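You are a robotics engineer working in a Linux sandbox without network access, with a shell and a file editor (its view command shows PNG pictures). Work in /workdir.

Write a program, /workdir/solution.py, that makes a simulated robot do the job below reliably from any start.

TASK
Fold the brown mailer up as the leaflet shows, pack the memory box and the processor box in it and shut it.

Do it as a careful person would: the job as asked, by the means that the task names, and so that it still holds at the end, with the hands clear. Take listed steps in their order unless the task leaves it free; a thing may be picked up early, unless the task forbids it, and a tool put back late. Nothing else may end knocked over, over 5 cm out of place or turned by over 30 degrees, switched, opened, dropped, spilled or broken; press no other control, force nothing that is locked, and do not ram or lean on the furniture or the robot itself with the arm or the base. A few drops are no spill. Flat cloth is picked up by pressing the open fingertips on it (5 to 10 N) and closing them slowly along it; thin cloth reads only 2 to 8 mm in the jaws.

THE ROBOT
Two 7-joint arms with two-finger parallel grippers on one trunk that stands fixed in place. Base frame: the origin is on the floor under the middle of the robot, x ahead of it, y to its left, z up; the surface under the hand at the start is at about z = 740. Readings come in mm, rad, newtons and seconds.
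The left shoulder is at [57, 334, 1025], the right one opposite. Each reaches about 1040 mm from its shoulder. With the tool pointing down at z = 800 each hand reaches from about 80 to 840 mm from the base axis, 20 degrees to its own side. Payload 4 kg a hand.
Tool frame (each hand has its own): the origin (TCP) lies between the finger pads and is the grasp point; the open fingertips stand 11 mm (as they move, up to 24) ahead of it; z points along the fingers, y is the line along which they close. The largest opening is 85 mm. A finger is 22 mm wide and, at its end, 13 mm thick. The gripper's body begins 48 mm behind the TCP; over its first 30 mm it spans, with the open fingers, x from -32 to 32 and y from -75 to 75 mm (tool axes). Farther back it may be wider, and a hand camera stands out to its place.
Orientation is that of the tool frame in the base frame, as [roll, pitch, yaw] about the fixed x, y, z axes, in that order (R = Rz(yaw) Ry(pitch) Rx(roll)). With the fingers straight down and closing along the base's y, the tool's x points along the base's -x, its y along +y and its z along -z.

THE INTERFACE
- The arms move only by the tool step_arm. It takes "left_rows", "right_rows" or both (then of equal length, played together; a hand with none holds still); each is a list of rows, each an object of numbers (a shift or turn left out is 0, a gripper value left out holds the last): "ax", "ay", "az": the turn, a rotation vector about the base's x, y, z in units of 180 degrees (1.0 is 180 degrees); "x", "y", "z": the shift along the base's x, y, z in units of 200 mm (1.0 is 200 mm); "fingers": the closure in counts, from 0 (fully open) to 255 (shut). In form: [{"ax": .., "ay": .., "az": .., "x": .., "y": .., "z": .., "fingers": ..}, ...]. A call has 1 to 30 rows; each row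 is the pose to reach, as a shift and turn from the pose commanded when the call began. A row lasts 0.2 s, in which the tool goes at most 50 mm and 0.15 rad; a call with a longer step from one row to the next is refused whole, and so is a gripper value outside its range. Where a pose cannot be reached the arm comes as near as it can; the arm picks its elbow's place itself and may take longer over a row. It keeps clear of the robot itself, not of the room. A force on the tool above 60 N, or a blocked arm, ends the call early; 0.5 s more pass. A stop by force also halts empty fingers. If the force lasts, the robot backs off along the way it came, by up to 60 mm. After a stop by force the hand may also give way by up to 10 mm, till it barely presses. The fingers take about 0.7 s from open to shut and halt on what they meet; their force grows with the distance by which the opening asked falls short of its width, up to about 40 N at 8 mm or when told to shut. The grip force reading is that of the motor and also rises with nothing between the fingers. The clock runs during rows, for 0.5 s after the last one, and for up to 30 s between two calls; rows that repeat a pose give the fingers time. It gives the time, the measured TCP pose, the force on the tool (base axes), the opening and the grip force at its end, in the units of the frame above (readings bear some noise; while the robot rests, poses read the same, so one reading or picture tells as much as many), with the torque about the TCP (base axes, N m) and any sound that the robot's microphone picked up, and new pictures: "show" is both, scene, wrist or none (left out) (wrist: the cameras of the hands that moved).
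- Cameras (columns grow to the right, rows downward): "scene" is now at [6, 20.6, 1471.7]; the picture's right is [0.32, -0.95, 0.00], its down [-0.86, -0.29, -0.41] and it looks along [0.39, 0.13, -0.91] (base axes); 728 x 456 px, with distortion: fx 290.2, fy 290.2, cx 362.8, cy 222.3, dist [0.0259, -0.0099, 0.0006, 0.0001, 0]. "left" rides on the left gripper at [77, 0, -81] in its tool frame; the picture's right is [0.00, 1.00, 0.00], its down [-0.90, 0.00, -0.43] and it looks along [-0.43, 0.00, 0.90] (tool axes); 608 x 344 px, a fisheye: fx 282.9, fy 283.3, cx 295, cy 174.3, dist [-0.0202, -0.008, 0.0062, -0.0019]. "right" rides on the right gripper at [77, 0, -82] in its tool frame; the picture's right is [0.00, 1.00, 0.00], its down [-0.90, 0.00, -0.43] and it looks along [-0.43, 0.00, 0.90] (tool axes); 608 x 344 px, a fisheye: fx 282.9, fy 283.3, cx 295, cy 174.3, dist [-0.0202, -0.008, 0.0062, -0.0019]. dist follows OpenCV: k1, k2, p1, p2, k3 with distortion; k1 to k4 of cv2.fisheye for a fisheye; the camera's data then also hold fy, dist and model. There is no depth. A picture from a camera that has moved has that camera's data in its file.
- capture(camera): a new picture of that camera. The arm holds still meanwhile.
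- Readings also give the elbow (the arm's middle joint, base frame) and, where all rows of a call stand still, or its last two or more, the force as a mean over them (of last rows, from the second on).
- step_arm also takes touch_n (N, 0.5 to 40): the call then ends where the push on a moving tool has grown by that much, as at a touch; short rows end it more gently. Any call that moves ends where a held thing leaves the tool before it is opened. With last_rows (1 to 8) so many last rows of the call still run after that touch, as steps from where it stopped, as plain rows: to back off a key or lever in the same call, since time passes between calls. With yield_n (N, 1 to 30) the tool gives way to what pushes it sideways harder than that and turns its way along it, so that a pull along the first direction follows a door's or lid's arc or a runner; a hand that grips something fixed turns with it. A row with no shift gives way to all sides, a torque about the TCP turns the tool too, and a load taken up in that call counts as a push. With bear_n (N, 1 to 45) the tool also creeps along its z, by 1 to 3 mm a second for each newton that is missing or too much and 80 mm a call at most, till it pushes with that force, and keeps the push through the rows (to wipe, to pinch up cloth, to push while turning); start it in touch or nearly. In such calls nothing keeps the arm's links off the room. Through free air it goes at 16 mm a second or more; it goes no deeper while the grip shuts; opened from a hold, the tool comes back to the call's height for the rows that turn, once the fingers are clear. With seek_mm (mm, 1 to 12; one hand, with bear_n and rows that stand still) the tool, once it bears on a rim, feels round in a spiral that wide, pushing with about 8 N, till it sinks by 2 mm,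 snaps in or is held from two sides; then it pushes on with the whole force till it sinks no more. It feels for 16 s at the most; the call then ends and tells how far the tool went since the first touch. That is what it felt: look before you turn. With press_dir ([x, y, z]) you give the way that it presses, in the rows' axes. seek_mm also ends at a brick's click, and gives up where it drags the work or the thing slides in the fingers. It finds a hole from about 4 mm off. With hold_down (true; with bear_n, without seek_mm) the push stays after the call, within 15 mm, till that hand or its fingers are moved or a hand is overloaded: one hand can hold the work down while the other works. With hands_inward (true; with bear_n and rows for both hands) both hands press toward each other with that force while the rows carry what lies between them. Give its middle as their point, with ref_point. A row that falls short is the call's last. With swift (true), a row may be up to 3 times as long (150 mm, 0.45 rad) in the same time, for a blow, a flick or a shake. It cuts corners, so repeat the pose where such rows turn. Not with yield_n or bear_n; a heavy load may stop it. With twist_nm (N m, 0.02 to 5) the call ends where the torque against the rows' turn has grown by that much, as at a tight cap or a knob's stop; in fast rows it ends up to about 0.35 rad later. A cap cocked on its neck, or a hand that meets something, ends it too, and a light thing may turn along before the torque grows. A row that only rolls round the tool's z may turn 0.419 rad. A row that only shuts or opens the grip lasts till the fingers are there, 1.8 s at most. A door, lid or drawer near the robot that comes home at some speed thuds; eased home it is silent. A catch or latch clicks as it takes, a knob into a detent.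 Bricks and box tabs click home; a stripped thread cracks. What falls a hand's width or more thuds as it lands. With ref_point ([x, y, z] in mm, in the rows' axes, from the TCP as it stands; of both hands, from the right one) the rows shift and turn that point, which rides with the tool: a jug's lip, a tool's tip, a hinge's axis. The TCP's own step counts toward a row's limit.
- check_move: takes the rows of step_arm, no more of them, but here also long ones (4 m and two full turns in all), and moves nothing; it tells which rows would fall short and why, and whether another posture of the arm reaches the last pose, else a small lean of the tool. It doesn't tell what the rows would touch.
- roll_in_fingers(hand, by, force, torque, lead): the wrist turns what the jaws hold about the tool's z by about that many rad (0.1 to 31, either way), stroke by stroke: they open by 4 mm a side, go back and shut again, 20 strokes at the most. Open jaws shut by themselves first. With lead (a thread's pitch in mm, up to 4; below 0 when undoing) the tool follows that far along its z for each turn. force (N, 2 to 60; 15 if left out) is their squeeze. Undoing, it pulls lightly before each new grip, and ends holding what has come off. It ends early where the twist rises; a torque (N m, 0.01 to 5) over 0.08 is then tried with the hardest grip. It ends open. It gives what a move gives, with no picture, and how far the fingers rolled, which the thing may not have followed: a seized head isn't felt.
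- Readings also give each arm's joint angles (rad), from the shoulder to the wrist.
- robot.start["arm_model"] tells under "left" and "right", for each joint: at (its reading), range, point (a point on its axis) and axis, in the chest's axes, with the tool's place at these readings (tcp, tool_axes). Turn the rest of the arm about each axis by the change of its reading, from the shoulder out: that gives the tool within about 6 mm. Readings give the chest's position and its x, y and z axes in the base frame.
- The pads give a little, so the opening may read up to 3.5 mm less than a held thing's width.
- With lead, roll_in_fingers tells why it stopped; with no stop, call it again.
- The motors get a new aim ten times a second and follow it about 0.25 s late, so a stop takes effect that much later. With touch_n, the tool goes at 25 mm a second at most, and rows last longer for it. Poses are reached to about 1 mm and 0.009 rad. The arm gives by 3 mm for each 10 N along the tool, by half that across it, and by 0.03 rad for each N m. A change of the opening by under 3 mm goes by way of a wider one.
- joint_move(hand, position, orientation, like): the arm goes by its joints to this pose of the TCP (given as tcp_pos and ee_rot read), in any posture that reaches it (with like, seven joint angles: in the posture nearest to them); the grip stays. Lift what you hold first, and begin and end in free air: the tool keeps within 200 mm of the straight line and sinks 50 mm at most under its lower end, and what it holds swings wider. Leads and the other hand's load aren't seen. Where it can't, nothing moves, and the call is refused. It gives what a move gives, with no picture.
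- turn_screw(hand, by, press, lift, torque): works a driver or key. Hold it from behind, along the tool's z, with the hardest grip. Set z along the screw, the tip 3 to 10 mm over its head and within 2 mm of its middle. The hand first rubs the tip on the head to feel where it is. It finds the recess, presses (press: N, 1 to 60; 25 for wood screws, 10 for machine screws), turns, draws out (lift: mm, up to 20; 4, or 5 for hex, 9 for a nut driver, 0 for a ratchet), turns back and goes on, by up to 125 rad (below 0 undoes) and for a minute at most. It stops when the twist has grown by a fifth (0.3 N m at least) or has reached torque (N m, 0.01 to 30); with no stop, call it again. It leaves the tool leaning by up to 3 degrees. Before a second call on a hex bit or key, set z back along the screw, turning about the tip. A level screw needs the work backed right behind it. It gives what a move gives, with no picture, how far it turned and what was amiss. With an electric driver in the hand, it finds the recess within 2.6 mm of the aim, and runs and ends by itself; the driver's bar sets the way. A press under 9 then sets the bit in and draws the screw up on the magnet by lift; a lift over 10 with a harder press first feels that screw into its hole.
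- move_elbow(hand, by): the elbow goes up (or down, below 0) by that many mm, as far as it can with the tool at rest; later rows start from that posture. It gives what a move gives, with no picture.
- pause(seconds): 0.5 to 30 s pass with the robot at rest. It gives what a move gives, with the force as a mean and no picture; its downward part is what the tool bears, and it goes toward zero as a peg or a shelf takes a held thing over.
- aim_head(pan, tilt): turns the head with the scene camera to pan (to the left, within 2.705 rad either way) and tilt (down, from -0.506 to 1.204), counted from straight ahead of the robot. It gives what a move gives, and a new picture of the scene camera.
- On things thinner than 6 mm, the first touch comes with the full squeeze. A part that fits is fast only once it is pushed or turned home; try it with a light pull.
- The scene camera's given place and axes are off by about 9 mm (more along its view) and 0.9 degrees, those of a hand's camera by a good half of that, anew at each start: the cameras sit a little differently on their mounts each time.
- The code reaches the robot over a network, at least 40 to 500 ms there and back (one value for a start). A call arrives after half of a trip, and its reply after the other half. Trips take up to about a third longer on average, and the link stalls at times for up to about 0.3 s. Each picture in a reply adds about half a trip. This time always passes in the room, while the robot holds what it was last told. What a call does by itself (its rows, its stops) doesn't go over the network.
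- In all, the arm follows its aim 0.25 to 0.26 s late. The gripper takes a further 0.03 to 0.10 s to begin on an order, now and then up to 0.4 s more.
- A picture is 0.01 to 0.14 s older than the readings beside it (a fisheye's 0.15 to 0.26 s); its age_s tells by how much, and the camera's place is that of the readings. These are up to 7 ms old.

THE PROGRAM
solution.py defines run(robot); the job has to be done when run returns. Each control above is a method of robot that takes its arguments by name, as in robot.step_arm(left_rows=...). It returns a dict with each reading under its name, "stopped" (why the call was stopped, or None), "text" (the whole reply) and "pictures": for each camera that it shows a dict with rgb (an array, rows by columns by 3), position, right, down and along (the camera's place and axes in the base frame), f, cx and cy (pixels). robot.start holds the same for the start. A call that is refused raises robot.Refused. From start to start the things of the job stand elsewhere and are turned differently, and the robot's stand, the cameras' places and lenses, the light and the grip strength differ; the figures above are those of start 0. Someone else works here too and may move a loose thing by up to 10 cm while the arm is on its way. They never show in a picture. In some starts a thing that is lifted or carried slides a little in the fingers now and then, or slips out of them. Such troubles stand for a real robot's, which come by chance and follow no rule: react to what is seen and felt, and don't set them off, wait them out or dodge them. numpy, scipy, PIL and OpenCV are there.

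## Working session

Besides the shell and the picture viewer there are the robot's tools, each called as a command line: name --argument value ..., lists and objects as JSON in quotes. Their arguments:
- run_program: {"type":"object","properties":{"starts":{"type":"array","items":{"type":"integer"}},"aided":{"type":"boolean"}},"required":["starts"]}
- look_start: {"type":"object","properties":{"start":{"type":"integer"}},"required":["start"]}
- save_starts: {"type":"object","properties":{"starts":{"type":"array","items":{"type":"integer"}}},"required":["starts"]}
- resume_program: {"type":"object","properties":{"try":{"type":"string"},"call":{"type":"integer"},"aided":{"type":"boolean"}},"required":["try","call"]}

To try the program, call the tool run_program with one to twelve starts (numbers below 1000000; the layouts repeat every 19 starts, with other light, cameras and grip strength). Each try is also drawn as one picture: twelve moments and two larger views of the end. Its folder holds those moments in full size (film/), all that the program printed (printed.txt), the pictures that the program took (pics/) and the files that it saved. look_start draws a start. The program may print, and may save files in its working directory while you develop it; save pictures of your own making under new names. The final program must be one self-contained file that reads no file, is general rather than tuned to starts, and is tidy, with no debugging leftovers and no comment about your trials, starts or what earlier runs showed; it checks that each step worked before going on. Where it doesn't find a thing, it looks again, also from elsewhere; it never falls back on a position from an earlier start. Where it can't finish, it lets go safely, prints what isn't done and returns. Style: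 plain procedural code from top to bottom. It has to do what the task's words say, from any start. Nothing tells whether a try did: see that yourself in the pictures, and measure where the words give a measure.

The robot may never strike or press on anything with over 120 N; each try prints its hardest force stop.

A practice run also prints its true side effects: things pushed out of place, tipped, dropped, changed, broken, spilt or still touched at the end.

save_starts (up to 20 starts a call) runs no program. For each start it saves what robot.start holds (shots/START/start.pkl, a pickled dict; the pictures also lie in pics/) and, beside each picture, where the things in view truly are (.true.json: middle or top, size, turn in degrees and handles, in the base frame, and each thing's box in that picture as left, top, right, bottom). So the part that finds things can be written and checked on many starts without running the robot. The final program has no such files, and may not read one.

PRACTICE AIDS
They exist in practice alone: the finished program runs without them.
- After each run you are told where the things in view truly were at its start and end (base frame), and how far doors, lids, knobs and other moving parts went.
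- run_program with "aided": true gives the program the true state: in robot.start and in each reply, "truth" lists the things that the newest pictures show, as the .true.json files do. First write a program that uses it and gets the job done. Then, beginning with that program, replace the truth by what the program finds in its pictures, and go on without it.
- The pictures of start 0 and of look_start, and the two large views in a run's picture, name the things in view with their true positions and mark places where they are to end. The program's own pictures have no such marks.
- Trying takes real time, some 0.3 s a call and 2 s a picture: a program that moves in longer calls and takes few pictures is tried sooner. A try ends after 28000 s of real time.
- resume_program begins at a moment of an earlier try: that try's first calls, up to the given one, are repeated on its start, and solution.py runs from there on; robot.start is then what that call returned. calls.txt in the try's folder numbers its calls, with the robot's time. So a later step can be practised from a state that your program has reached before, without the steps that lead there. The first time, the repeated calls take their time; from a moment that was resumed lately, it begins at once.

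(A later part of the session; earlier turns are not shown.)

```bash
cd /workdir && sed -n 1,420p solution.py
```

```text
"""Folds the brown mailer, packs the memory box and the processor box into it and shuts it.

Places on the mailer are given as (u, v, w) in mm: u along its length, v from the middle of the
floor toward the lid, w up from the table. The blank is first turned so that u points to the
robot's right and v away from the robot. Angles are in degrees.
"""
import re
from contextlib import suppress
from types import SimpleNamespace

import cv2
import numpy as np
from scipy.spatial import KDTree
from scipy.spatial.transform import Rotation

HANDS = ('left', 'right')
SIDE = {'left': -1, 'right': 1}
OTHER = {'left': 'right', 'right': 'left'}
U, V, UP = np.eye(3)

# Points of the shut fingertip in the tool frame: its middle, its edge on the camera's side, its other edge.
TIP = np.array([0, 0, 23.9])
NOSE = np.array([11, 0, 23.9])
HEEL = np.array([-11, 0, 23.9])
SHUT = 255

HEAD = -0.1, 1.08      # pan and tilt for a view of the whole table
PIVOT = 41 * V         # the middle of the flat blank
SWEEP = 228            # how far the blank reaches from there

now = SimpleNamespace()


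class Trouble(Exception):
    """A step did not work."""


def expect(condition, otherwise):
    if not condition:
        raise Trouble(otherwise)


# ---------------------------------------------------------------- geometry

def vec(*values):
    return np.array(values, float)


def sin(angle):
    return np.sin(np.radians(angle))


def cos(angle):
    return np.cos(np.radians(angle))


def length(v):
    return float(np.linalg.norm(v))


def wrap(angle, period=360):
    return (angle + period / 2) % period - period / 2


def turn(rotvec):
    return Rotation.from_rotvec(rotvec).as_matrix()


def turn_between(a, b):
    return Rotation.from_matrix(b @ a.T).as_rotvec()


def yawed(angle):
    return turn(UP * np.radians(angle))


def axes(along, camera):
    """Tool axes with the fingers along one direction and the camera toward another."""
    z = along / length(along)
    x = camera - z * (camera @ z)
    x = x / length(x)
    return np.c_[x, np.cross(z, x), z]


def leaning(lean_u, lean_v, camera):
    """Tool axes with the wrist leaning over from the upright toward u and v."""
    lean = np.hypot(lean_u, lean_v)
    return axes(-vec(lean_u, lean_v, 0) * sin(lean) / max(lean, 1e-9) - UP * cos(lean), camera)


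def outward(hand, lean, lean_v=0):
    """Tool axes leaning to the hand's own side, with the camera toward the other side."""
    return leaning(SIDE[hand] * lean, lean_v, -SIDE[hand] * U)


def closure(gap):
    return float(np.interp(gap, [0, 20, 46.7, 55.2, 65.1, 75.1, 85.3], [245, 195, 111, 90, 60, 30, 0]))


def tip_reach(gap):
    return float(np.interp(gap, [0, 20, 36, 57, 70, 85], [23.9, 23.2, 21.5, 18.2, 15.3, 10.8]))


def to_base(points, place=None):
    x, y, yaw = now.place if place is None else place
    return np.asarray(points, float) @ yawed(yaw).T + vec(x, y, now.table)


def to_mailer(points, place=None):
    x, y, yaw = now.place if place is None else place
    return (np.asarray(points, float) - vec(x, y, now.table)) @ yawed(yaw)


def at(point, tool, corner=TIP, fingers=None, place=None):
    """The waypoint that puts a point of the tool on a place, with both place and axes in the mailer's frame."""
    tool = yawed((now.place if place is None else place)[2]) @ tool
    return to_base(point, place) - tool @ corner, tool, fingers


def wrist(hand, waypoint):
    """From the shoulder to the wrist."""
    return waypoint[0] - 310 * waypoint[1][:, 2] - vec(57, -334 * SIDE[hand], 1025)


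# ---------------------------------------------------------------- moving

def pose(hand):
    return vec(*now.reply[hand + '_tcp_pos']), Rotation.from_euler('xyz', now.reply[hand + '_ee_rot']).as_matrix()


def force(hand):
    """The force on the tool in the mailer's axes."""
    return vec(*now.reply[hand + '_contact_force']) @ yawed(now.place[2])


def gap(hand):
    return now.reply[hand + '_finger_gap']


def fingertip(hand, corner=TIP):
    position, tool = pose(hand)
    return to_mailer(position + tool @ corner)


def tilt_and_heading(hand, tool):
    """Splits tool axes into a tilt and a heading that keeps the wrist away from its stop."""
    axis = np.cross(-UP, tool[:, 2])
    tilt = axis / max(length(axis), 1e-9) * np.arctan2(length(axis), -tool[2, 2])
    x = turn(tilt).T @ tool[:, 0]
    middle = 55 * SIDE[hand]
    return tilt, wrap(np.degrees(np.arctan2(x[1], x[0])) - middle) + middle


def between(hand, start, end, step):
    """Poses from one waypoint to the next, at most step mm and one row's turn apart."""
    shift, whole = end[0] - start[0], turn_between(start[1], end[1])
    (tilt0, heading0), (tilt1, heading1) = tilt_and_heading(hand, start[1]), tilt_and_heading(hand, end[1])
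    count = int(max(length(shift) / step, length(whole) / 0.14)) + 1
    while True:
        parts = np.linspace(0, 1, count + 1)
        if length(whole) > 0.3:
            tools = [turn(tilt0 + (tilt1 - tilt0) * t) @ yawed(heading0 + (heading1 - heading0) * t) @ axes(-UP, U)
                     for t in parts]
        else:
            tools = [turn(whole * t) @ start[1] for t in parts]
        if max(length(turn_between(a, b)) for a, b in zip(tools, tools[1:])) < 0.145:
            return [(start[0] + shift * t, tool, end[2]) for t, tool in zip(parts[1:], tools[1:])]
        count += 1


def route(hand, waypoints, step=45):
    path = [now.aim[hand]]
    for waypoint in waypoints:
        path += between(hand, path[-1], waypoint, step)
    return path[1:]


def as_row(start, waypoint):
    values = np.r_[(waypoint[0] - start[0]) / 200, turn_between(start[1], waypoint[1]) / np.pi]
    row = dict(zip(('x', 'y', 'z', 'ax', 'ay', 'az'), map(float, values)))
    if waypoint[2] is not None:
        row['fingers'] = float(waypoint[2])
    return row


def trust_readings(hand):
    now.aim[hand] = pose(hand) + (None,)


def play(paths, **options):
    """Runs one list of poses per hand, a pose to a row. Returns why it was stopped, or None."""
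    total = max(len(path) for path in paths.values())
    paths = {hand: path + path[-1:] * (total - len(path)) for hand, path in paths.items()}
    done = 0
    while done < total:
        count = min(30, total - done)
        for hand, path in paths.items():
            count = next((k for k in range(count) if length(turn_between(now.aim[hand][1], path[done + k][1])) > 2.8), count)
        rows = {hand + '_rows': [as_row(now.aim[hand], waypoint) for waypoint in path[done:done + count]]
                for hand, path in paths.items()}
        now.reply = now.robot.step_arm(**rows, **options)
        done += count
        now.clicked = now.clicked or 'click' in now.reply['text']
        fell_short = 'out of reach' in now.reply['text'] or 'kept clear' in now.reply['text']
        for hand in HANDS:
            if now.reply['stopped'] or (hand in paths and (fell_short or 'bear_n' in options)):
                trust_readings(hand)
            elif hand in paths:
                now.aim[hand] = paths[hand][done - 1][:2] + (None,)
        if fell_short:
            raise Trouble('an arm could not reach its place')
        if now.reply['stopped'] and 'left the tool' in now.reply['stopped']:
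            done += int(re.search(r'in row (\d+)', now.reply['text'])[1]) - 1 - count
            return play({hand: route(hand, path[done:], 25) for hand, path in paths.items()}, **options)
        if now.reply['stopped']:
            return now.reply['stopped']
    for hand, path in paths.items():
        if total > 1 and length(path[-1][0] - path[-2][0]) < 2 and length(force(hand)) < 1.8 and not options:
            (aim, aim_tool, _), (position, tool) = now.aim[hand], pose(hand)
            now.aim[hand] = aim + 0.7 * (position - aim), turn(0.5 * turn_between(aim_tool, tool)) @ aim_tool, None
    return None


def move(hand, waypoints, step=10, rest=2, **options):
    path = route(hand, waypoints, step)
    stopped = play({hand: path + path[-1:] * rest}, **options)
    if stopped and 'touch_n' not in options:
        raise Trouble('the %s hand was stopped: %s' % (hand, stopped))
    return stopped


def shifted(hand, shift, fingers=None):
    """The present aim, shifted along the mailer's axes."""
    position, tool, _ = now.aim[hand]
    return position + yawed(now.place[2]) @ shift, tool, fingers


def raised(waypoint, by):
    return waypoint[0] + UP * by, waypoint[1], waypoint[2]


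def grip(hand, fingers, rows=1):
    return play({hand: [shifted(hand, vec(0, 0, 0), fingers)] * rows})


def wait(seconds):
    now.reply = now.robot.pause(seconds=seconds)


def over(hand, waypoint, height):
    """The way up to a height, across, and gently down to a waypoint."""
    level = max(now.table + height + TIP[2], waypoint[0][2] + 12)
    start = now.aim[hand]
    for passed in between(hand, start, waypoint, 20):
        arm = wrist(hand, passed)
        if length(arm[:2]) < 275:
            level = max(level, passed[0][2] - arm[2] + np.sqrt(275 ** 2 - length(arm[:2]) ** 2))
    stops = [raised(start, level - start[0][2])] if start[0][2] < level - 5 else []
    stops += [raised(waypoint, level - waypoint[0][2]), raised(waypoint, 12)]
    return route(hand, stops) + [raised(waypoint, by) for by in (5, 1.5, 0)]


def come_down(hand, waypoint, height=90):
    let_up(hand)
    expect(not play({hand: over(hand, waypoint, height)}), 'the %s hand met something on its way' % hand)


def hold(hand, point, lean, newtons, height=90):
    """Presses the fingertip's lower edge on a place and leaves it pressing."""
    come_down(hand, at(vec(*point) + 4 * UP, outward(hand, lean), HEEL, SHUT), height)
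    now.holding.add(hand)
    play({hand: [now.aim[hand]] * 7}, bear_n=newtons, hold_down=True, press_dir=[0, 0, -1])
    expect(force(hand)[2] > 0.6 * newtons, 'the %s hand could not hold the mailer down' % hand)


def let_up(hand, by=55):
    """Ends a hold, if the hand has one."""
    if hand in now.holding:
        now.holding.remove(hand)
        play({hand: [raised(now.aim[hand], by * part) for part in (0.3, 0.6, 0.85, 0.96, 1, 1)]})
        trust_readings(hand)


def let_go():
    """Sets down or releases what the hands hold, and lifts them clear."""
    for hand in sorted(HANDS, key=lambda name: name in now.holding):
        let_up(hand)
        trust_readings(hand)
        if gap(hand) > 1 and now.reply[hand + '_grip_force'] > 8:
            if gap(hand) > 35 and pose(hand)[1][2, 2] < -0.95:
                move(hand, [shifted(hand, -UP * (fingertip(hand)[2] - 2))], 5, 0, touch_n=4)
            grip(hand, closure(max(gap(hand) + 14, 36)))
        back = -85 * pose(hand)[1][:, 2] @ yawed(now.place[2])
        play({hand: route(hand, [shifted(hand, back), shifted(hand, back + UP * max(150 - fingertip(hand)[2] - back[2], 0))], 20)})


def stand_by(hand):
    """Takes a hand that is in free air out to its side, into a posture that is good for the work."""
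    position, tool = vec(340, -430 * SIDE[hand], 1000), axes(-UP, V * SIDE[hand])
    now.reply = now.robot.joint_move(hand=hand, position=position.tolist(),
                                     orientation=Rotation.from_matrix(tool).as_euler('xyz').tolist(),
                                     like=[-1.0, 0.06, -0.7, 1.97, 0.05, 1.12, 1.85])
    now.aim[hand] = position, tool, None
    trust_readings(hand)


# ---------------------------------------------------------------- the mailer's model

def mirrored(half):
    return half + [(-u, v) for u, v in half[::-1]]


def panels():
    """For each panel: the panel it hangs on, a point of its crease, the way from there into it, its outline."""
    table = {
        'floor': (None, None, None, mirrored([(85.7, -51.1), (85.7, 51.1)])),
        'front': ('floor', -51.1 * V, -V, mirrored([(0, -96.5), (7, -99), (12, -106.7), (83.3, -106.7), (83.3, -51.1)])),
        'back': ('floor', 51.1 * V, V, mirrored([(83.3, 51.1), (83.3, 107.1)])),
        'lid': ('back', 107.1 * V, V, mirrored([(77.5, 107.1), (77.5, 206.7)])),
        'flap': ('lid', 206.7 * V, V, mirrored([(74, 206.7), (74, 238), (69, 250), (56, 258)])),
    }
    for hand, side in SIDE.items():
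        ear = [(83.3, 53), (128, 53), (131, 57), (131, 89), (107, 103.7), (83.3, 105.3)]
        for name, parent, crease, outline in (
                ('front ear', 'front', 83.3, [(u, -v) for u, v in ear]),
                ('back ear', 'back', 83.3, ear),
                ('outer', 'floor', 85.7, [(85.7, -51.1), (141.7, -51.1), (141.7, 51.1), (85.7, 51.1)]),
                ('top', hand + ' outer', 141.7, [(141.7, -49), (146.6, -49), (146.6, 49), (141.7, 49)]),
                ('inner', hand + ' top', 146.6, [(146.6, -48.5), (201.5, -45.5), (201.5, 45.5), (146.6, 48.5)]),
                ('wing', 'lid', 77.5, [(77.5, 108), (95, 114.5), (112, 130), (126, 151), (126, 186), (77.5, 202.5)])):
            table[hand + ' ' + name] = parent, side * crease * U, side * U, [(side * u, v) for u, v in outline]
    return table


def rim_of(outline):
    """Points all round an outline, and the outward direction at each."""
    corners = np.c_[outline, np.zeros(len(outline))]
    sides = np.roll(corners, -1, 0) - corners
    sense = np.sign(np.cross(corners, sides)[:, 2].sum())
    points, outwards = [], []
    for corner, side in zip(corners, sides):
        count = int(length(side) / 5) + 1 if length(side) else 0
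        points += [corner + side * (k + 0.5) / count for k in range(count)]
        outwards += [sense * np.cross(side, UP) / length(side) for _ in range(count)]
    return np.array(points), np.array(outwards)


PANELS = panels()
RIMS = {name: rim_of(panel[3]) for name, panel in PANELS.items()}
CREASES = [name for name in PANELS if name != 'floor']
RIM_ENDS = np.cumsum([len(points) for points, _ in RIMS.values()])[:-1]


def model(place, angles):
    """The rim points of all panels in the base frame, with their outward directions and their panels' normals."""
    frames = {'floor': (yawed(place[2]), to_base(UP, place))}
    for name in CREASES:
        parent, crease, way, _ = PANELS[name]
        frame, origin = frames[parent]
        folded = frame @ turn(np.cross(way, UP) * np.radians(angles[name]))
        frames[name] = folded, origin + (frame - folded) @ crease
    parts = [(points @ frames[name][0].T + frames[name][1], outwards @ frames[name][0].T,
              np.tile(frames[name][0][:, 2], (len(points), 1))) for name, (points, outwards) in RIMS.items()]
    return [np.concatenate(part) for part in zip(*parts)]


# ---------------------------------------------------------------- pictures

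def project(picture, points, mounts=None):
    """Pixels of points, allowing for how the camera sits on its mount."""
    mount = (mounts or now.mounts)[picture['camera']]
    frame = np.c_[picture['right'], picture['down'], picture['along']]
    seen = ((points - picture['position']) @ frame - mount[:3]) @ turn(np.radians(mount[3:]))
    x, y, z, k = seen[..., 0], seen[..., 1], seen[..., 2], picture['dist']
    if picture['model'] == 'fisheye':
        radius = np.hypot(x, y) + 1e-9
        angle = np.minimum(np.arctan2(radius, z), 1.6)
        scale = angle * np.polyval([k[3], k[2], k[1], k[0], 1], angle ** 2) / radius
        x, y = x * scale, y * scale
    else:
        x, y = np.clip([x, y] / np.maximum(z, 1), -1.6, 1.6)
        square = x * x + y * y
        scale = np.polyval([k[4], k[1], k[0], 1], square)
        x, y = (x * scale + 2 * k[2] * x * y + k[3] * (square + 2 * x * x),
                y * scale + 2 * k[3] * x * y + k[2] * (square + 2 * y * y))
    return np.stack([picture['cx'] + picture['f'] * x, picture['cy'] + picture['fy'] * y], -1)


def sample(image, pixels, outside=0.0):
    pixels = pixels.astype(np.float32)
    return cv2.remap(image, pixels[..., 0], pixels[..., 1], cv2.INTER_LINEAR, borderValue=outside)


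def grid(corner, far_corner, cell, z):
    """Points of a level grid, with x along its rows and y along its columns."""
    x, y = np.meshgrid(*(np.arange(a, b, cell) for a, b in zip(corner, far_corner)), indexing='ij')
    return np.stack([x, y, np.full(x.shape, z)], -1)


def take(camera):
    """A new picture with maps of its colours, all measured against the table's own colour.

    warmth is 0 on the table and 1 on the card; sure is 1 on card, -1 on the table and 0 on other things."""
    picture = dict(now.robot.capture(camera=camera)['pictures'][camera], camera=camera)
    red, green, blue = cv2.split(np.log(cv2.GaussianBlur(picture['rgb'].astype(np.float32), (0, 0), 0.7) + 6))
    warmth, violet, light = 2 * (red - blue), (red + blue) / 2 - green, (red + green + blue) / 3
    pixels = project(picture, grid((330, -370), (620, 350), 5, now.table))
    levels = np.array([sample(cv2.blur(image, (5, 5)), pixels).ravel() for image in (warmth, violet, light)])
    levels = levels[:, levels[2] > max(np.percentile(levels[2], 90) - 1, 3)]
    levels = levels[:, np.abs(levels[0] - np.percentile(levels[0], 12)) < 0.1]
    warmth, violet, light = warmth - np.median(levels[0]), violet - np.median(levels[1]), light - np.percentile(levels[2], 70)
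    lit = light > -1.2
    glaring = (light > 0.1) & (warmth > 0.42) & (violet > 0)
    picture['orange'] = np.float32(lit & (violet < 0.16) & (glaring | (warmth > 1.42) & (violet > 0.04 - 0.14 * warmth)))
    picture['purple'] = np.float32(lit & (violet > np.where(light > 0, 0.07, 0.15)) & (warmth < 0.2))
    card = lit & (warmth > 0.6) & (warmth < 1.42) & (violet < 0)
    table = lit & (np.abs(warmth) < 0.2) & (np.abs(violet) < 0.07) & (light < 0.25)
    picture.update(warmth=warmth, light=light, sure=np.float32(card) - table)
    return picture
```

```bash
cd /workdir && sed -n 420,850p solution.py
```

```text
def outline_mask(picture, points):
    mask = np.zeros(picture['sure'].shape, np.float32)
    for polygon in np.split(project(picture, points), RIM_ENDS):
        cv2.fillPoly(mask, [np.int32(polygon * 8)], 1, shift=3)
    return mask


def best_match(evidence, cells, outlines, yaws, rim):
    """Where outlines cover most evidence and leave least in a rim round them: x, y, yaw and a score up to 1."""
    cell = cells[1, 0, 0] - cells[0, 0, 0]
    half = int((max(length(corner) for outline in outlines for corner in outline) + rim) / cell) + 1
    padded = np.pad(np.float32(evidence), half)
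    best = (0, 0, 0, -np.inf)
    for yaw in yaws:
        shape = np.zeros((2 * half + 1,) * 2, np.float32)
        for outline in outlines:
            cv2.fillPoly(shape, [np.int32((outline @ yawed(yaw)[:2, :2].T / cell + half)[:, ::-1] * 8)], 1, shift=3)
        grown = cv2.dilate(shape, cv2.getStructuringElement(cv2.MORPH_ELLIPSE, (2 * int(rim / cell) + 1,) * 2))
        _, score, _, (j, i) = cv2.minMaxLoc(cv2.matchTemplate(padded, (2 * shape - grown) / grown.sum(), cv2.TM_CCORR))
        if score > best[3]:
            best = (*cells[i, j, :2], yaw, score)
    return best


# ---------------------------------------------------------------- fitting the model

MOUNT_SPREAD = {'scene': [9, 9, 14, 0.9, 0.9, 0.9], 'left': [5, 5, 8, 0.5, 0.5, 0.5], 'right': [5, 5, 8, 0.5, 0.5, 0.5]}


def edges_in(picture, span):
    """Looks up to span pixels across the model's outline for the card's edge.

    Returns the rim points that found it, their side of the card, the pixels found, the directions across,
    and how many rim points the picture contradicts."""
    points, outwards, normals = model(now.place, now.angles)
    pixels = project(picture, points)
    along = project(picture, points + np.cross(outwards, normals)) - pixels
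    across = along[:, ::-1] * (1, -1) / (np.linalg.norm(along, axis=1)[:, None] + 1e-9)
    across *= np.sign(((project(picture, points + outwards) - pixels) * across).sum(1))[:, None]
    sides = np.sign(((project(picture, points + normals) - pixels) * across).sum(1))[:, None]
    pixels = project(picture, points + sides * normals)
    lines = pixels[:, None] + across[:, None] * np.arange(-span - 3, span + 4)[:, None]
    covered = sample(outline_mask(picture, points), lines, 1)
    free = covered[:, span + 5:span + 7].max(1) < 0.3
    warmth, sure = np.clip(sample(picture['warmth'], lines), 0, 1), sample(picture['sure'], lines)
    count = 2 * span + 1
    drop = (sure[:, 1:count + 1] - sure[:, 5:count + 5] + sure[:, :count] - sure[:, 6:]) / 4
    step = (warmth[:, 2:count + 2] - warmth[:, 4:count + 4]) * (drop > 0.6)
    rows, best = np.arange(len(points)), np.argmax(step * (1 - 0.4 * np.linspace(-1, 1, count) ** 2), 1)
    window = warmth[rows[:, None], best[:, None] + np.arange(7)]
    inner, outer = window[:, :2].mean(1), window[:, 5:].mean(1)
    offset = best - span - 1.5 + (window[:, 2:5].sum(1) - 3 * outer) / np.maximum(inner - outer, 0.3)
    found = free & (step[rows, best] > 0.25)
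    against = free & ((sure[:, span + 6] > 0.7) | ((sure[:, span] < -0.7) & (covered[:, span - 1] > 0.9)))
    return np.flatnonzero(found), sides[found], (pixels + across * offset[:, None])[found], across[found], against.sum()


def fit(pictures, creases=(), cameras=(), spans=(8, 5, 3, 3)):
    """Fits the mailer's place, and the angles and camera mounts named, to the card's edges in pictures.

    Returns the share of the outline that agrees with them."""
    start = np.r_[now.place, [now.angles[name] for name in creases], np.ravel([now.mounts[name] for name in cameras])]
    spread = np.r_[20, 20, 10, np.full(len(creases), 4), np.ravel([MOUNT_SPREAD[name] for name in cameras])]
    values = np.zeros(len(start))

    def unpack(change):
        place, angles, mounts = np.split(start + change * spread, [3, 3 + len(creases)])
        return (place, {**now.angles, **dict(zip(creases, angles))},
                {**now.mounts, **dict(zip(cameras, mounts.reshape(-1, 6)))})

    def misfit(change):
        place, angles, mounts = unpack(change)
        points, _, normals = model(place, angles)
        return np.concatenate([((project(picture, points[rim] + sides * normals[rim], mounts) - pixels) * across).sum(1)
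                               for picture, (rim, sides, pixels, across, _) in zip(pictures, edges)])

    for span in spans:
        edges = [edges_in(picture, span) for picture in pictures]
        errors = misfit(values)
        slopes = np.array([(misfit(values + step) - errors) / 0.01 for step in 0.01 * np.eye(len(values))]).T
        change = np.zeros(len(values))
        for width in (span, span / 2, span / 4, span / 4):
            weighted = slopes.T * 0.3 / (1 + ((errors + slopes @ change) / width) ** 2)
            change = -np.linalg.solve(weighted @ slopes + np.eye(len(values)), weighted @ errors + values)
        values += change
        now.place, now.angles, now.mounts = unpack(values)
    agreeing = (np.abs(misfit(values)) < 1.5).sum()
    return agreeing / (agreeing + sum(edge[4] for edge in edges) + 10)


def cover(pictures, place, angles):
    """How many pixels of card the model covers, less those of the table."""
    points = model(place, angles)[0]
    return sum((outline_mask(picture, points) * picture['sure']).sum() for picture in pictures)


def find_blank():
    """Finds the flat blank anywhere on the table. Returns the picture."""
    cells = grid((120, -560), (840, 440), 5, now.table + 2)
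    outlines = [vec(*panel[3]) for panel in PANELS.values()]
    for pan, tilt in (None, None), (0.1, 0.95), (-0.35, 0.95), HEAD:
        if pan is not None:
            now.robot.aim_head(pan=pan, tilt=tilt)
        picture = take('scene')
        *place, score = best_match(sample(picture['sure'], project(picture, cells)), cells, outlines, range(-180, 180, 3), 25)
        now.place = vec(*place)
        if score > 0.35 and fit([picture]) > 0.7:
            return picture
    raise Trouble('the flat mailer was not found')


def fit_guess(pictures, place, angles, guess):
    """Seeks the guessed angles far and wide and then fits the model. Returns its agreement, place and angles."""
    now.place, now.angles = place, {**angles, **guess}
    for name in 2 * list(guess):
        now.angles[name] = max((angle for angle in guess[name] + np.arange(-150, 70, 5.0) if angle >= -30), key=lambda angle:
                               cover(pictures, place, {**now.angles, name: angle}) - 6 * abs(angle - guess[name]))
    agreement = fit(pictures, [name for name in CREASES if abs(now.angles[name]) > 3 or name in guess])
    return agreement, now.place, now.angles


def look(hand, *guesses):
    """Measures the mailer's place and angles anew, given guesses at the angles that the last step has changed."""
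    guesses = guesses or ({},)
    for _ in range(3):
        pictures, place, angles = [take(hand), take('scene')], now.place, now.angles
        fits = [fit_guess(pictures, place, angles, guess) for guess in guesses]
        good = max(result[0] for result in fits) - 0.05
        agreement, now.place, now.angles = next(result for result in fits if result[0] > good)
        if agreement > 0.6:
            return
        now.angles = {**angles, **guesses[0]}
        for reach, turned in (110, 30), (36, 15), (12, 6):
            now.place = max((now.place + (x * reach, y * reach, yaw * turned)
                             for x in np.linspace(-1, 1, 7) for y in np.linspace(-1, 1, 7) for yaw in np.linspace(-1, 1, 5)),
                            key=lambda place: cover(pictures, place, now.angles))
    raise Trouble('the mailer does not look as it should')


def calibrate():
    """Finds how the cameras sit on their mounts, from pictures of the flat blank taken from several sides."""
    middle = np.r_[np.clip(to_base(PIVOT)[:2], (370, -190), (500, -40)), -90]
    for _ in range(3):
        pictures = [find_blank()]
        for hand, side in SIDE.items():
            for point, tool in (((side * 110, 0, 200), outward(hand, 30)), ((side * 60, -20, 170), leaning(side * 12, -10, -V)),
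                                ((side * 150, -56, 130), outward(hand, 42))):
                come_down(hand, at(point, tool, TIP, SHUT, middle), 100)
                pictures.append(take(hand))
            move(hand, [at((side * 330, -56, 170), outward(hand, 30), TIP, SHUT, middle)], 45, 0)
        pictures.append(take('scene'))
        agreement = fit(pictures, cameras=list(MOUNT_SPREAD), spans=(24, 16, 10, 6, 4, 3, 3))
        if agreement > 0.85:
            return
        now.mounts = {camera: np.zeros(6) for camera in MOUNT_SPREAD}
    raise Trouble('the cameras do not agree on where the mailer lies')


# ---------------------------------------------------------------- the boxes

BOXES = {'memory box': ('orange', 98, 44), 'processor box': ('purple', 54, 54)}
BOX_HEIGHT = 17


def box_in(picture, name, cells):
    """The place of a box's top on a grid, or None. A top shows its colour, a white label and often glare."""
    colour, long, wide = BOXES[name]
    pixels, cell = project(picture, cells), cells[1, 0, 0] - cells[0, 0, 0]

    def square(reach):
        return np.ones((2 * int(reach / cell) + 1,) * 2)

    folded = outline_mask(picture, model(now.place, now.angles)[0]) * (now.angles['back'] > 45)
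    coloured = np.uint8(sample(picture[colour] - folded, pixels) > 0.5)
    light = sample(picture['light'], pixels)
    plain = sample(np.abs(picture['sure']) + picture['orange'] + picture['purple'], pixels)
    near, top = cv2.dilate(coloured, square(18)), coloured
    for _ in range(int(long / 12)):
        top = top | cv2.dilate(top, square(6)) & (light > 0.22) & (plain < 0.9)
    top = cv2.morphologyEx(top, cv2.MORPH_CLOSE, square(7))
    evidence = np.where(top, 1, np.where(near & (light > -0.55), 0.3 - 1.3 * plain, -1))
    outline = vec((-1, -1), (1, -1), (1, 1), (-1, 1)) * (long / 2, wide / 2)
    *place, score = best_match(evidence, cells, [outline], range(0, 90 if long == wide else 180, 2), 8)
    share = coloured[(np.abs(to_mailer(cells, place)[..., :2]) < (long / 2, wide / 2)).all(-1)].mean()
    return vec(*place) if score > 0.45 and share > 0.1 else None


def find_box(name):
    """Finds a box anywhere on the table."""
    cells = grid((170, -480), (800, 480), 3, now.table + BOX_HEIGHT)
    place = box_in(take('scene'), name, cells)
    if place is None:
        for hand in HANDS:
            if pose(hand)[0][2] > now.table + 100:
                stand_by(hand)
        place = box_in(take('scene'), name, cells)
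    if place is None:
        for x, y in (420, 200), (540, 180), (420, 20):
            come_down('left', at((0, 0, 250), leaning(0, 0, U), TIP, 0, (x, y, -90)), 250)
            place = box_in(take('left'), name, cells)
            if place is not None:
                break
        stand_by('left')
    if place is None:
        raise Trouble('the %s was not found' % name)
    return place


def box_tool(name, place):
    """The heading for gripping a box that leaves the fingers most room."""
    _, long, wide = BOXES[name]
    headings = [wrap(place[2] + by + 70) - 70 for by in range(0, 360, 90 if long == wide else 180)]

    def room(heading):
        fingers = to_base([(0, wide / 2 + 18, 0), (0, -wide / 2 - 18, 0)], (*place[:2], heading))
        return min([40] + [length(np.maximum(np.abs(to_mailer(finger, other)[:2]) - vec(*BOXES[key][1:]) / 2, 0))
                           for key, other in now.boxes.items() if key != name for finger in fingers])

    return max(headings, key=lambda heading: room(heading) - 0.1 * abs(heading + 70))


def at_box(place, w, fingers=None, back=0):
    return at((-back, 0, w), leaning(0, 0, U), TIP, fingers, place)


def grip_height(name):
    return 8 - TIP[2] + tip_reach(BOXES[name][2])


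def holds_box(name):
    return abs(gap('left') + 1.5 - BOXES[name][2]) < 4.5


def pick_up(name):
    """Grips a box near its top with the left hand and lifts it. Returns where it lay, with the hand's heading."""
    wide = BOXES[name][2]
    place = now.boxes[name]
    for _ in range(6):
        view = np.r_[place[:2], box_tool(name, place)]
        come_down('left', at_box(view, 105, closure(wide + 22), 35), 105)
        place = box_in(take('left'), name, grid(view[:2] - 150, view[:2] + 150, 1.5, now.table + BOX_HEIGHT + 1))
        if place is None:
            place = find_box(name)
            continue
        if length(place[:2] - view[:2]) > 25:
            continue
        place[2] = view[2] + wrap(place[2] - view[2], 90)
        come_down('left', at_box(place, 24, closure(wide + 22)), 60)
        if not move('left', [at_box(place, grip_height(name))], 5, touch_n=5):
            grip('left', SHUT)
            if holds_box(name):
                play({'left': route('left', [at_box(place, 14), at_box(place, 45)], 12)})
                if holds_box(name):
                    return place
            grip('left', closure(wide + 22))
        move('left', [at_box(place, 60)], 20, 0)
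    raise Trouble('the %s could not be picked up' % name)


def off_the_way(points, target):
    """How far points lie from all that the blank passes over as it slides to the target and turns there."""
    middle, rim = to_base(PIVOT, target), model(now.place, now.angles)[0]
    passed = np.concatenate([rim + (middle - to_base(PIVOT)) * t for t in np.linspace(0, 1, 12)])
    return np.minimum(np.linalg.norm(points - middle, axis=-1) - SWEEP, KDTree(passed).query(points)[0])


def in_the_way(name, target):
    _, long, wide = BOXES[name]
    corners = to_base([(u * long / 2, v * wide / 2, 0) for u in (-1, 0, 1) for v in (-1, 0, 1)], now.boxes[name])
    return off_the_way(corners, target).min() < 15


def free_spot(picture, name, target):
    """A clear place on the table that the blank will not pass over."""
    cells = grid((now.back - 410, -100), (now.back + 30, 520), 4, now.table)
    pixels = project(picture, cells)
    free = cv2.medianBlur(np.uint8((sample(picture['sure'], pixels) < -0.3) & (sample(picture['light'], pixels) > -0.7)), 3)
    free[np.linalg.norm(cells[..., :2] - now.boxes[name][:2], axis=-1) < length(BOXES[name][1:]) / 2 + 12] = 1
    free[[0, -1]] = free[:, [0, -1]] = 0
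    room = np.minimum(4 * cv2.distanceTransform(free, cv2.DIST_L2, 5), off_the_way(cells, target))
    merit = np.minimum(room, 80) - 0.03 * np.linalg.norm(cells[..., :2] - now.boxes[name][:2], axis=-1)
    best = np.unravel_index(np.argmax(merit), merit.shape)
    if room[best] < 50:
        raise Trouble('there is no room to set the %s aside' % name)
    return cells[best][:2]


def clear_the_way(target):
    """Sets aside the boxes that lie on the blank or where it has to go."""
    for _ in range(6):
        now.boxes = {name: find_box(name) for name in BOXES}
        picture = find_blank()
        names = [name for name in BOXES if in_the_way(name, target)]
        if not names:
            return
        name = max(names, key=lambda key: now.boxes[key][0])
        spot = free_spot(picture, name, target)
        place = np.r_[spot, pick_up(name)[2]]
        low = grip_height(name)
        play({'left': over('left', at_box(place, low + 6), 45)})
        if holds_box(name):
            move('left', [at_box(place, low - 4)], 3, 0, touch_n=3)
        grip('left', closure(BOXES[name][2] + 16))
        move('left', [at_box(place, 30), at_box(place, 150)], 30, 0)
        stand_by('left')
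    raise Trouble('the boxes could not be set aside')


def inside(name):
    """Where along the mailer the memory box's white label or the processor box's colour shows in it, or None."""
    come_down('left', at((-75, -18, 110), outward('left', 10), fingers=0), 100)
    look('left')
    picture = take('left')
    sign = picture['purple'] if name == 'processor box' else np.float32(picture['warmth'] < 0.6)
    cells = grid((-76, -44), (76, 44), 2, 2 + BOX_HEIGHT)
    points = cells[sample(sign, project(picture, to_base(cells))) > 0.5]
    return np.percentile(points[:, 0], [2, 98]).mean() if len(points) > 100 else None


def upright(u, v, w, fingers=None):
    return at((u, v, w), leaning(0, 0, U), fingers=fingers)


def put_in(name, floor):
    """Fetches a box and lowers it into the mailer as far as the fingers have room."""
    move('left', [upright(-250, -20, 105)], 45, 0)
    now.boxes[name] = find_box(name)
    pick_up(name)
    come_down('left', upright(-190, -20, 70), 45)
    if holds_box(name):
        move('left', [upright(-180, -20, 95), upright(-120, -20, 95), upright(-10, -20, 85)], 35)
    if holds_box(name):
        low = floor + grip_height(name)
        move('left', [upright(-10, -17, 58), upright(-10, -2, low + 22), upright(-10, 0, low + 14)], 7)
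        for above in (10, 6, 3, 0, -3):
            if force('left')[2] < 4:
                move('left', [upright(-10, 0, low + above)], rest=1)
        grip('left', closure(BOXES[name][2] + 6))
        move('left', [upright(-10, 0, low + 22), upright(-10, -14, 65), upright(-10, -22, 100)], 10, 0)


def draw_to_middle(u, top):
    """Slides a box in the mailer by a fingertip on its top, out of the way of the wings."""
    come_down('left', upright(u, -4, top + 10, SHUT), 100)
    if move('left', [upright(u, -4, top - 4)], 3, 0, touch_n=4):
        move('left', [shifted('left', vec(-2 - u, 0, -1))], 3)
    move('left', [shifted('left', 10 * UP), upright(-10, -20, 100)], 10, 0)


def pack(name, floor):
    """Lays a box in the middle of the mailer, on what is at a height there."""
    hold_for_side('left')
    for _ in range(7):
        u = inside(name)
        if u is None:
            put_in(name, floor)
        elif abs(u) > 64 - BOXES[name][1] / 2:
            draw_to_middle(u, floor + BOX_HEIGHT)
        else:
            return
    raise Trouble('the %s did not get into the middle of the mailer' % name)


# ---------------------------------------------------------------- turning the blank

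SPOTS = [(175, 0), (-175, 0), (114, 0), (-114, 0), (100, -78), (-100, -78), (100, 78), (-100, 78),
         (45, -76), (-45, -76), (50, 170), (-50, 170), (0, 228), (0, 150), (0, -20)]


def place_about(pivot, yaw):
    return np.r_[(pivot - yawed(yaw) @ PIVOT)[:2], yaw]


def stroke_places(target):
    """Places for one stroke: the blank first slides to the target, then turns by 75 degrees at most.

    The stroke goes a little too far, since the fingers give and creep."""
    start, end = to_base(PIVOT), to_base(PIVOT, target)
    end = end + 3.5 * (end - start) / max(length(end - start), 3.5)
    rest = wrap(target[2] - now.place[2])
    rest = 1.25 * rest + 2 * np.sign(rest) if abs(rest) > 3 else 0
    by = rest / np.ceil(max(abs(rest), 1) / 75)
    slide = [place_about(start + (end - start) * t, now.place[2])
             for t in np.linspace(0, 1, int(length(end - start) / 12) + 2)]
    return slide + [place_about(end, now.place[2] + by * t) for t in np.linspace(0, 1, int(abs(by) / 4) + 2)[1:]]


def on_spot(hand, spot, place, w):
    return at((*spot, w), yawed(-place[2]) @ leaning(0, -24 * SIDE[hand], V * SIDE[hand]), HEEL, SHUT, place)


def spots_for(places, spots):
    """The two spots that keep the hands farthest apart, within reach and over the table during a stroke."""
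    tracks = np.array([to_base([(u, v, 0) for u, v in spots], place) for place in places])
    good = (tracks[:, :, 0].min(0) > now.back - 385) & (tracks[:, :, 0].max(0) < now.back - 65)
    left, right = (good & [all(265 < length(wrist(hand, on_spot(hand, spot, place, 0))) < 705 for place in places)
                           for spot in spots] for hand in HANDS)
    apart = (tracks[:, :, None, 1] - tracks[:, None, :, 1]).min(0) * (left[:, None] & right[None, :])
    if apart.max() < 120:
        raise Trouble('the blank lies where the hands cannot draw it')
    return {hand: spots[k] for hand, k in zip(HANDS, np.unravel_index(np.argmax(apart), apart.shape))}


def drag_blank(target, choice):
    """One stroke with both fingertips pressed on the blank."""
    places = stroke_places(target)
    spots = spots_for(places, choice)
    play({hand: over(hand, on_spot(hand, spots[hand], places[0], 8), 90) for hand in HANDS})
    depth = dict.fromkeys(HANDS, -1.0)
    for _ in range(4):
        play({hand: route(hand, [on_spot(hand, spots[hand], places[0], depth[hand])], 3) for hand in HANDS})
        if all(7 < force(hand)[2] < 16 for hand in HANDS):
            break
        depth = {hand: depth[hand] - 0.3 * (11 - force(hand)[2]) for hand in HANDS}
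    play({hand: [on_spot(hand, spots[hand], place, depth[hand]) for place in places + places[-1:]] for hand in HANDS})
    play({hand: route(hand, [on_spot(hand, spots[hand], places[-1], 10),
                             at((0, -110 * SIDE[hand], 130), leaning(0, -24 * SIDE[hand], V * SIDE[hand]), HEEL, SHUT,
                                (*to_base((*spots[hand], 0), places[-1])[:2], 0))]) for hand in HANDS})
    now.place = places[-1]


def leaflet_foot(picture):
    """How far ahead the table is clear behind the place for folding."""
    cells = grid((500, -205), (900, -65), 2, now.table)
    pixels = project(picture, cells)
    clear = (sample(picture['warmth'], pixels) < 0.21) | (sample(outline_mask(picture, model(now.place, now.angles)[0]), pixels) > 0)
    clear = cv2.morphologyEx(np.uint8(clear), cv2.MORPH_OPEN, np.ones((3, 7)))
    return float(np.median((clear * cells[..., 0]).max(0)))
```

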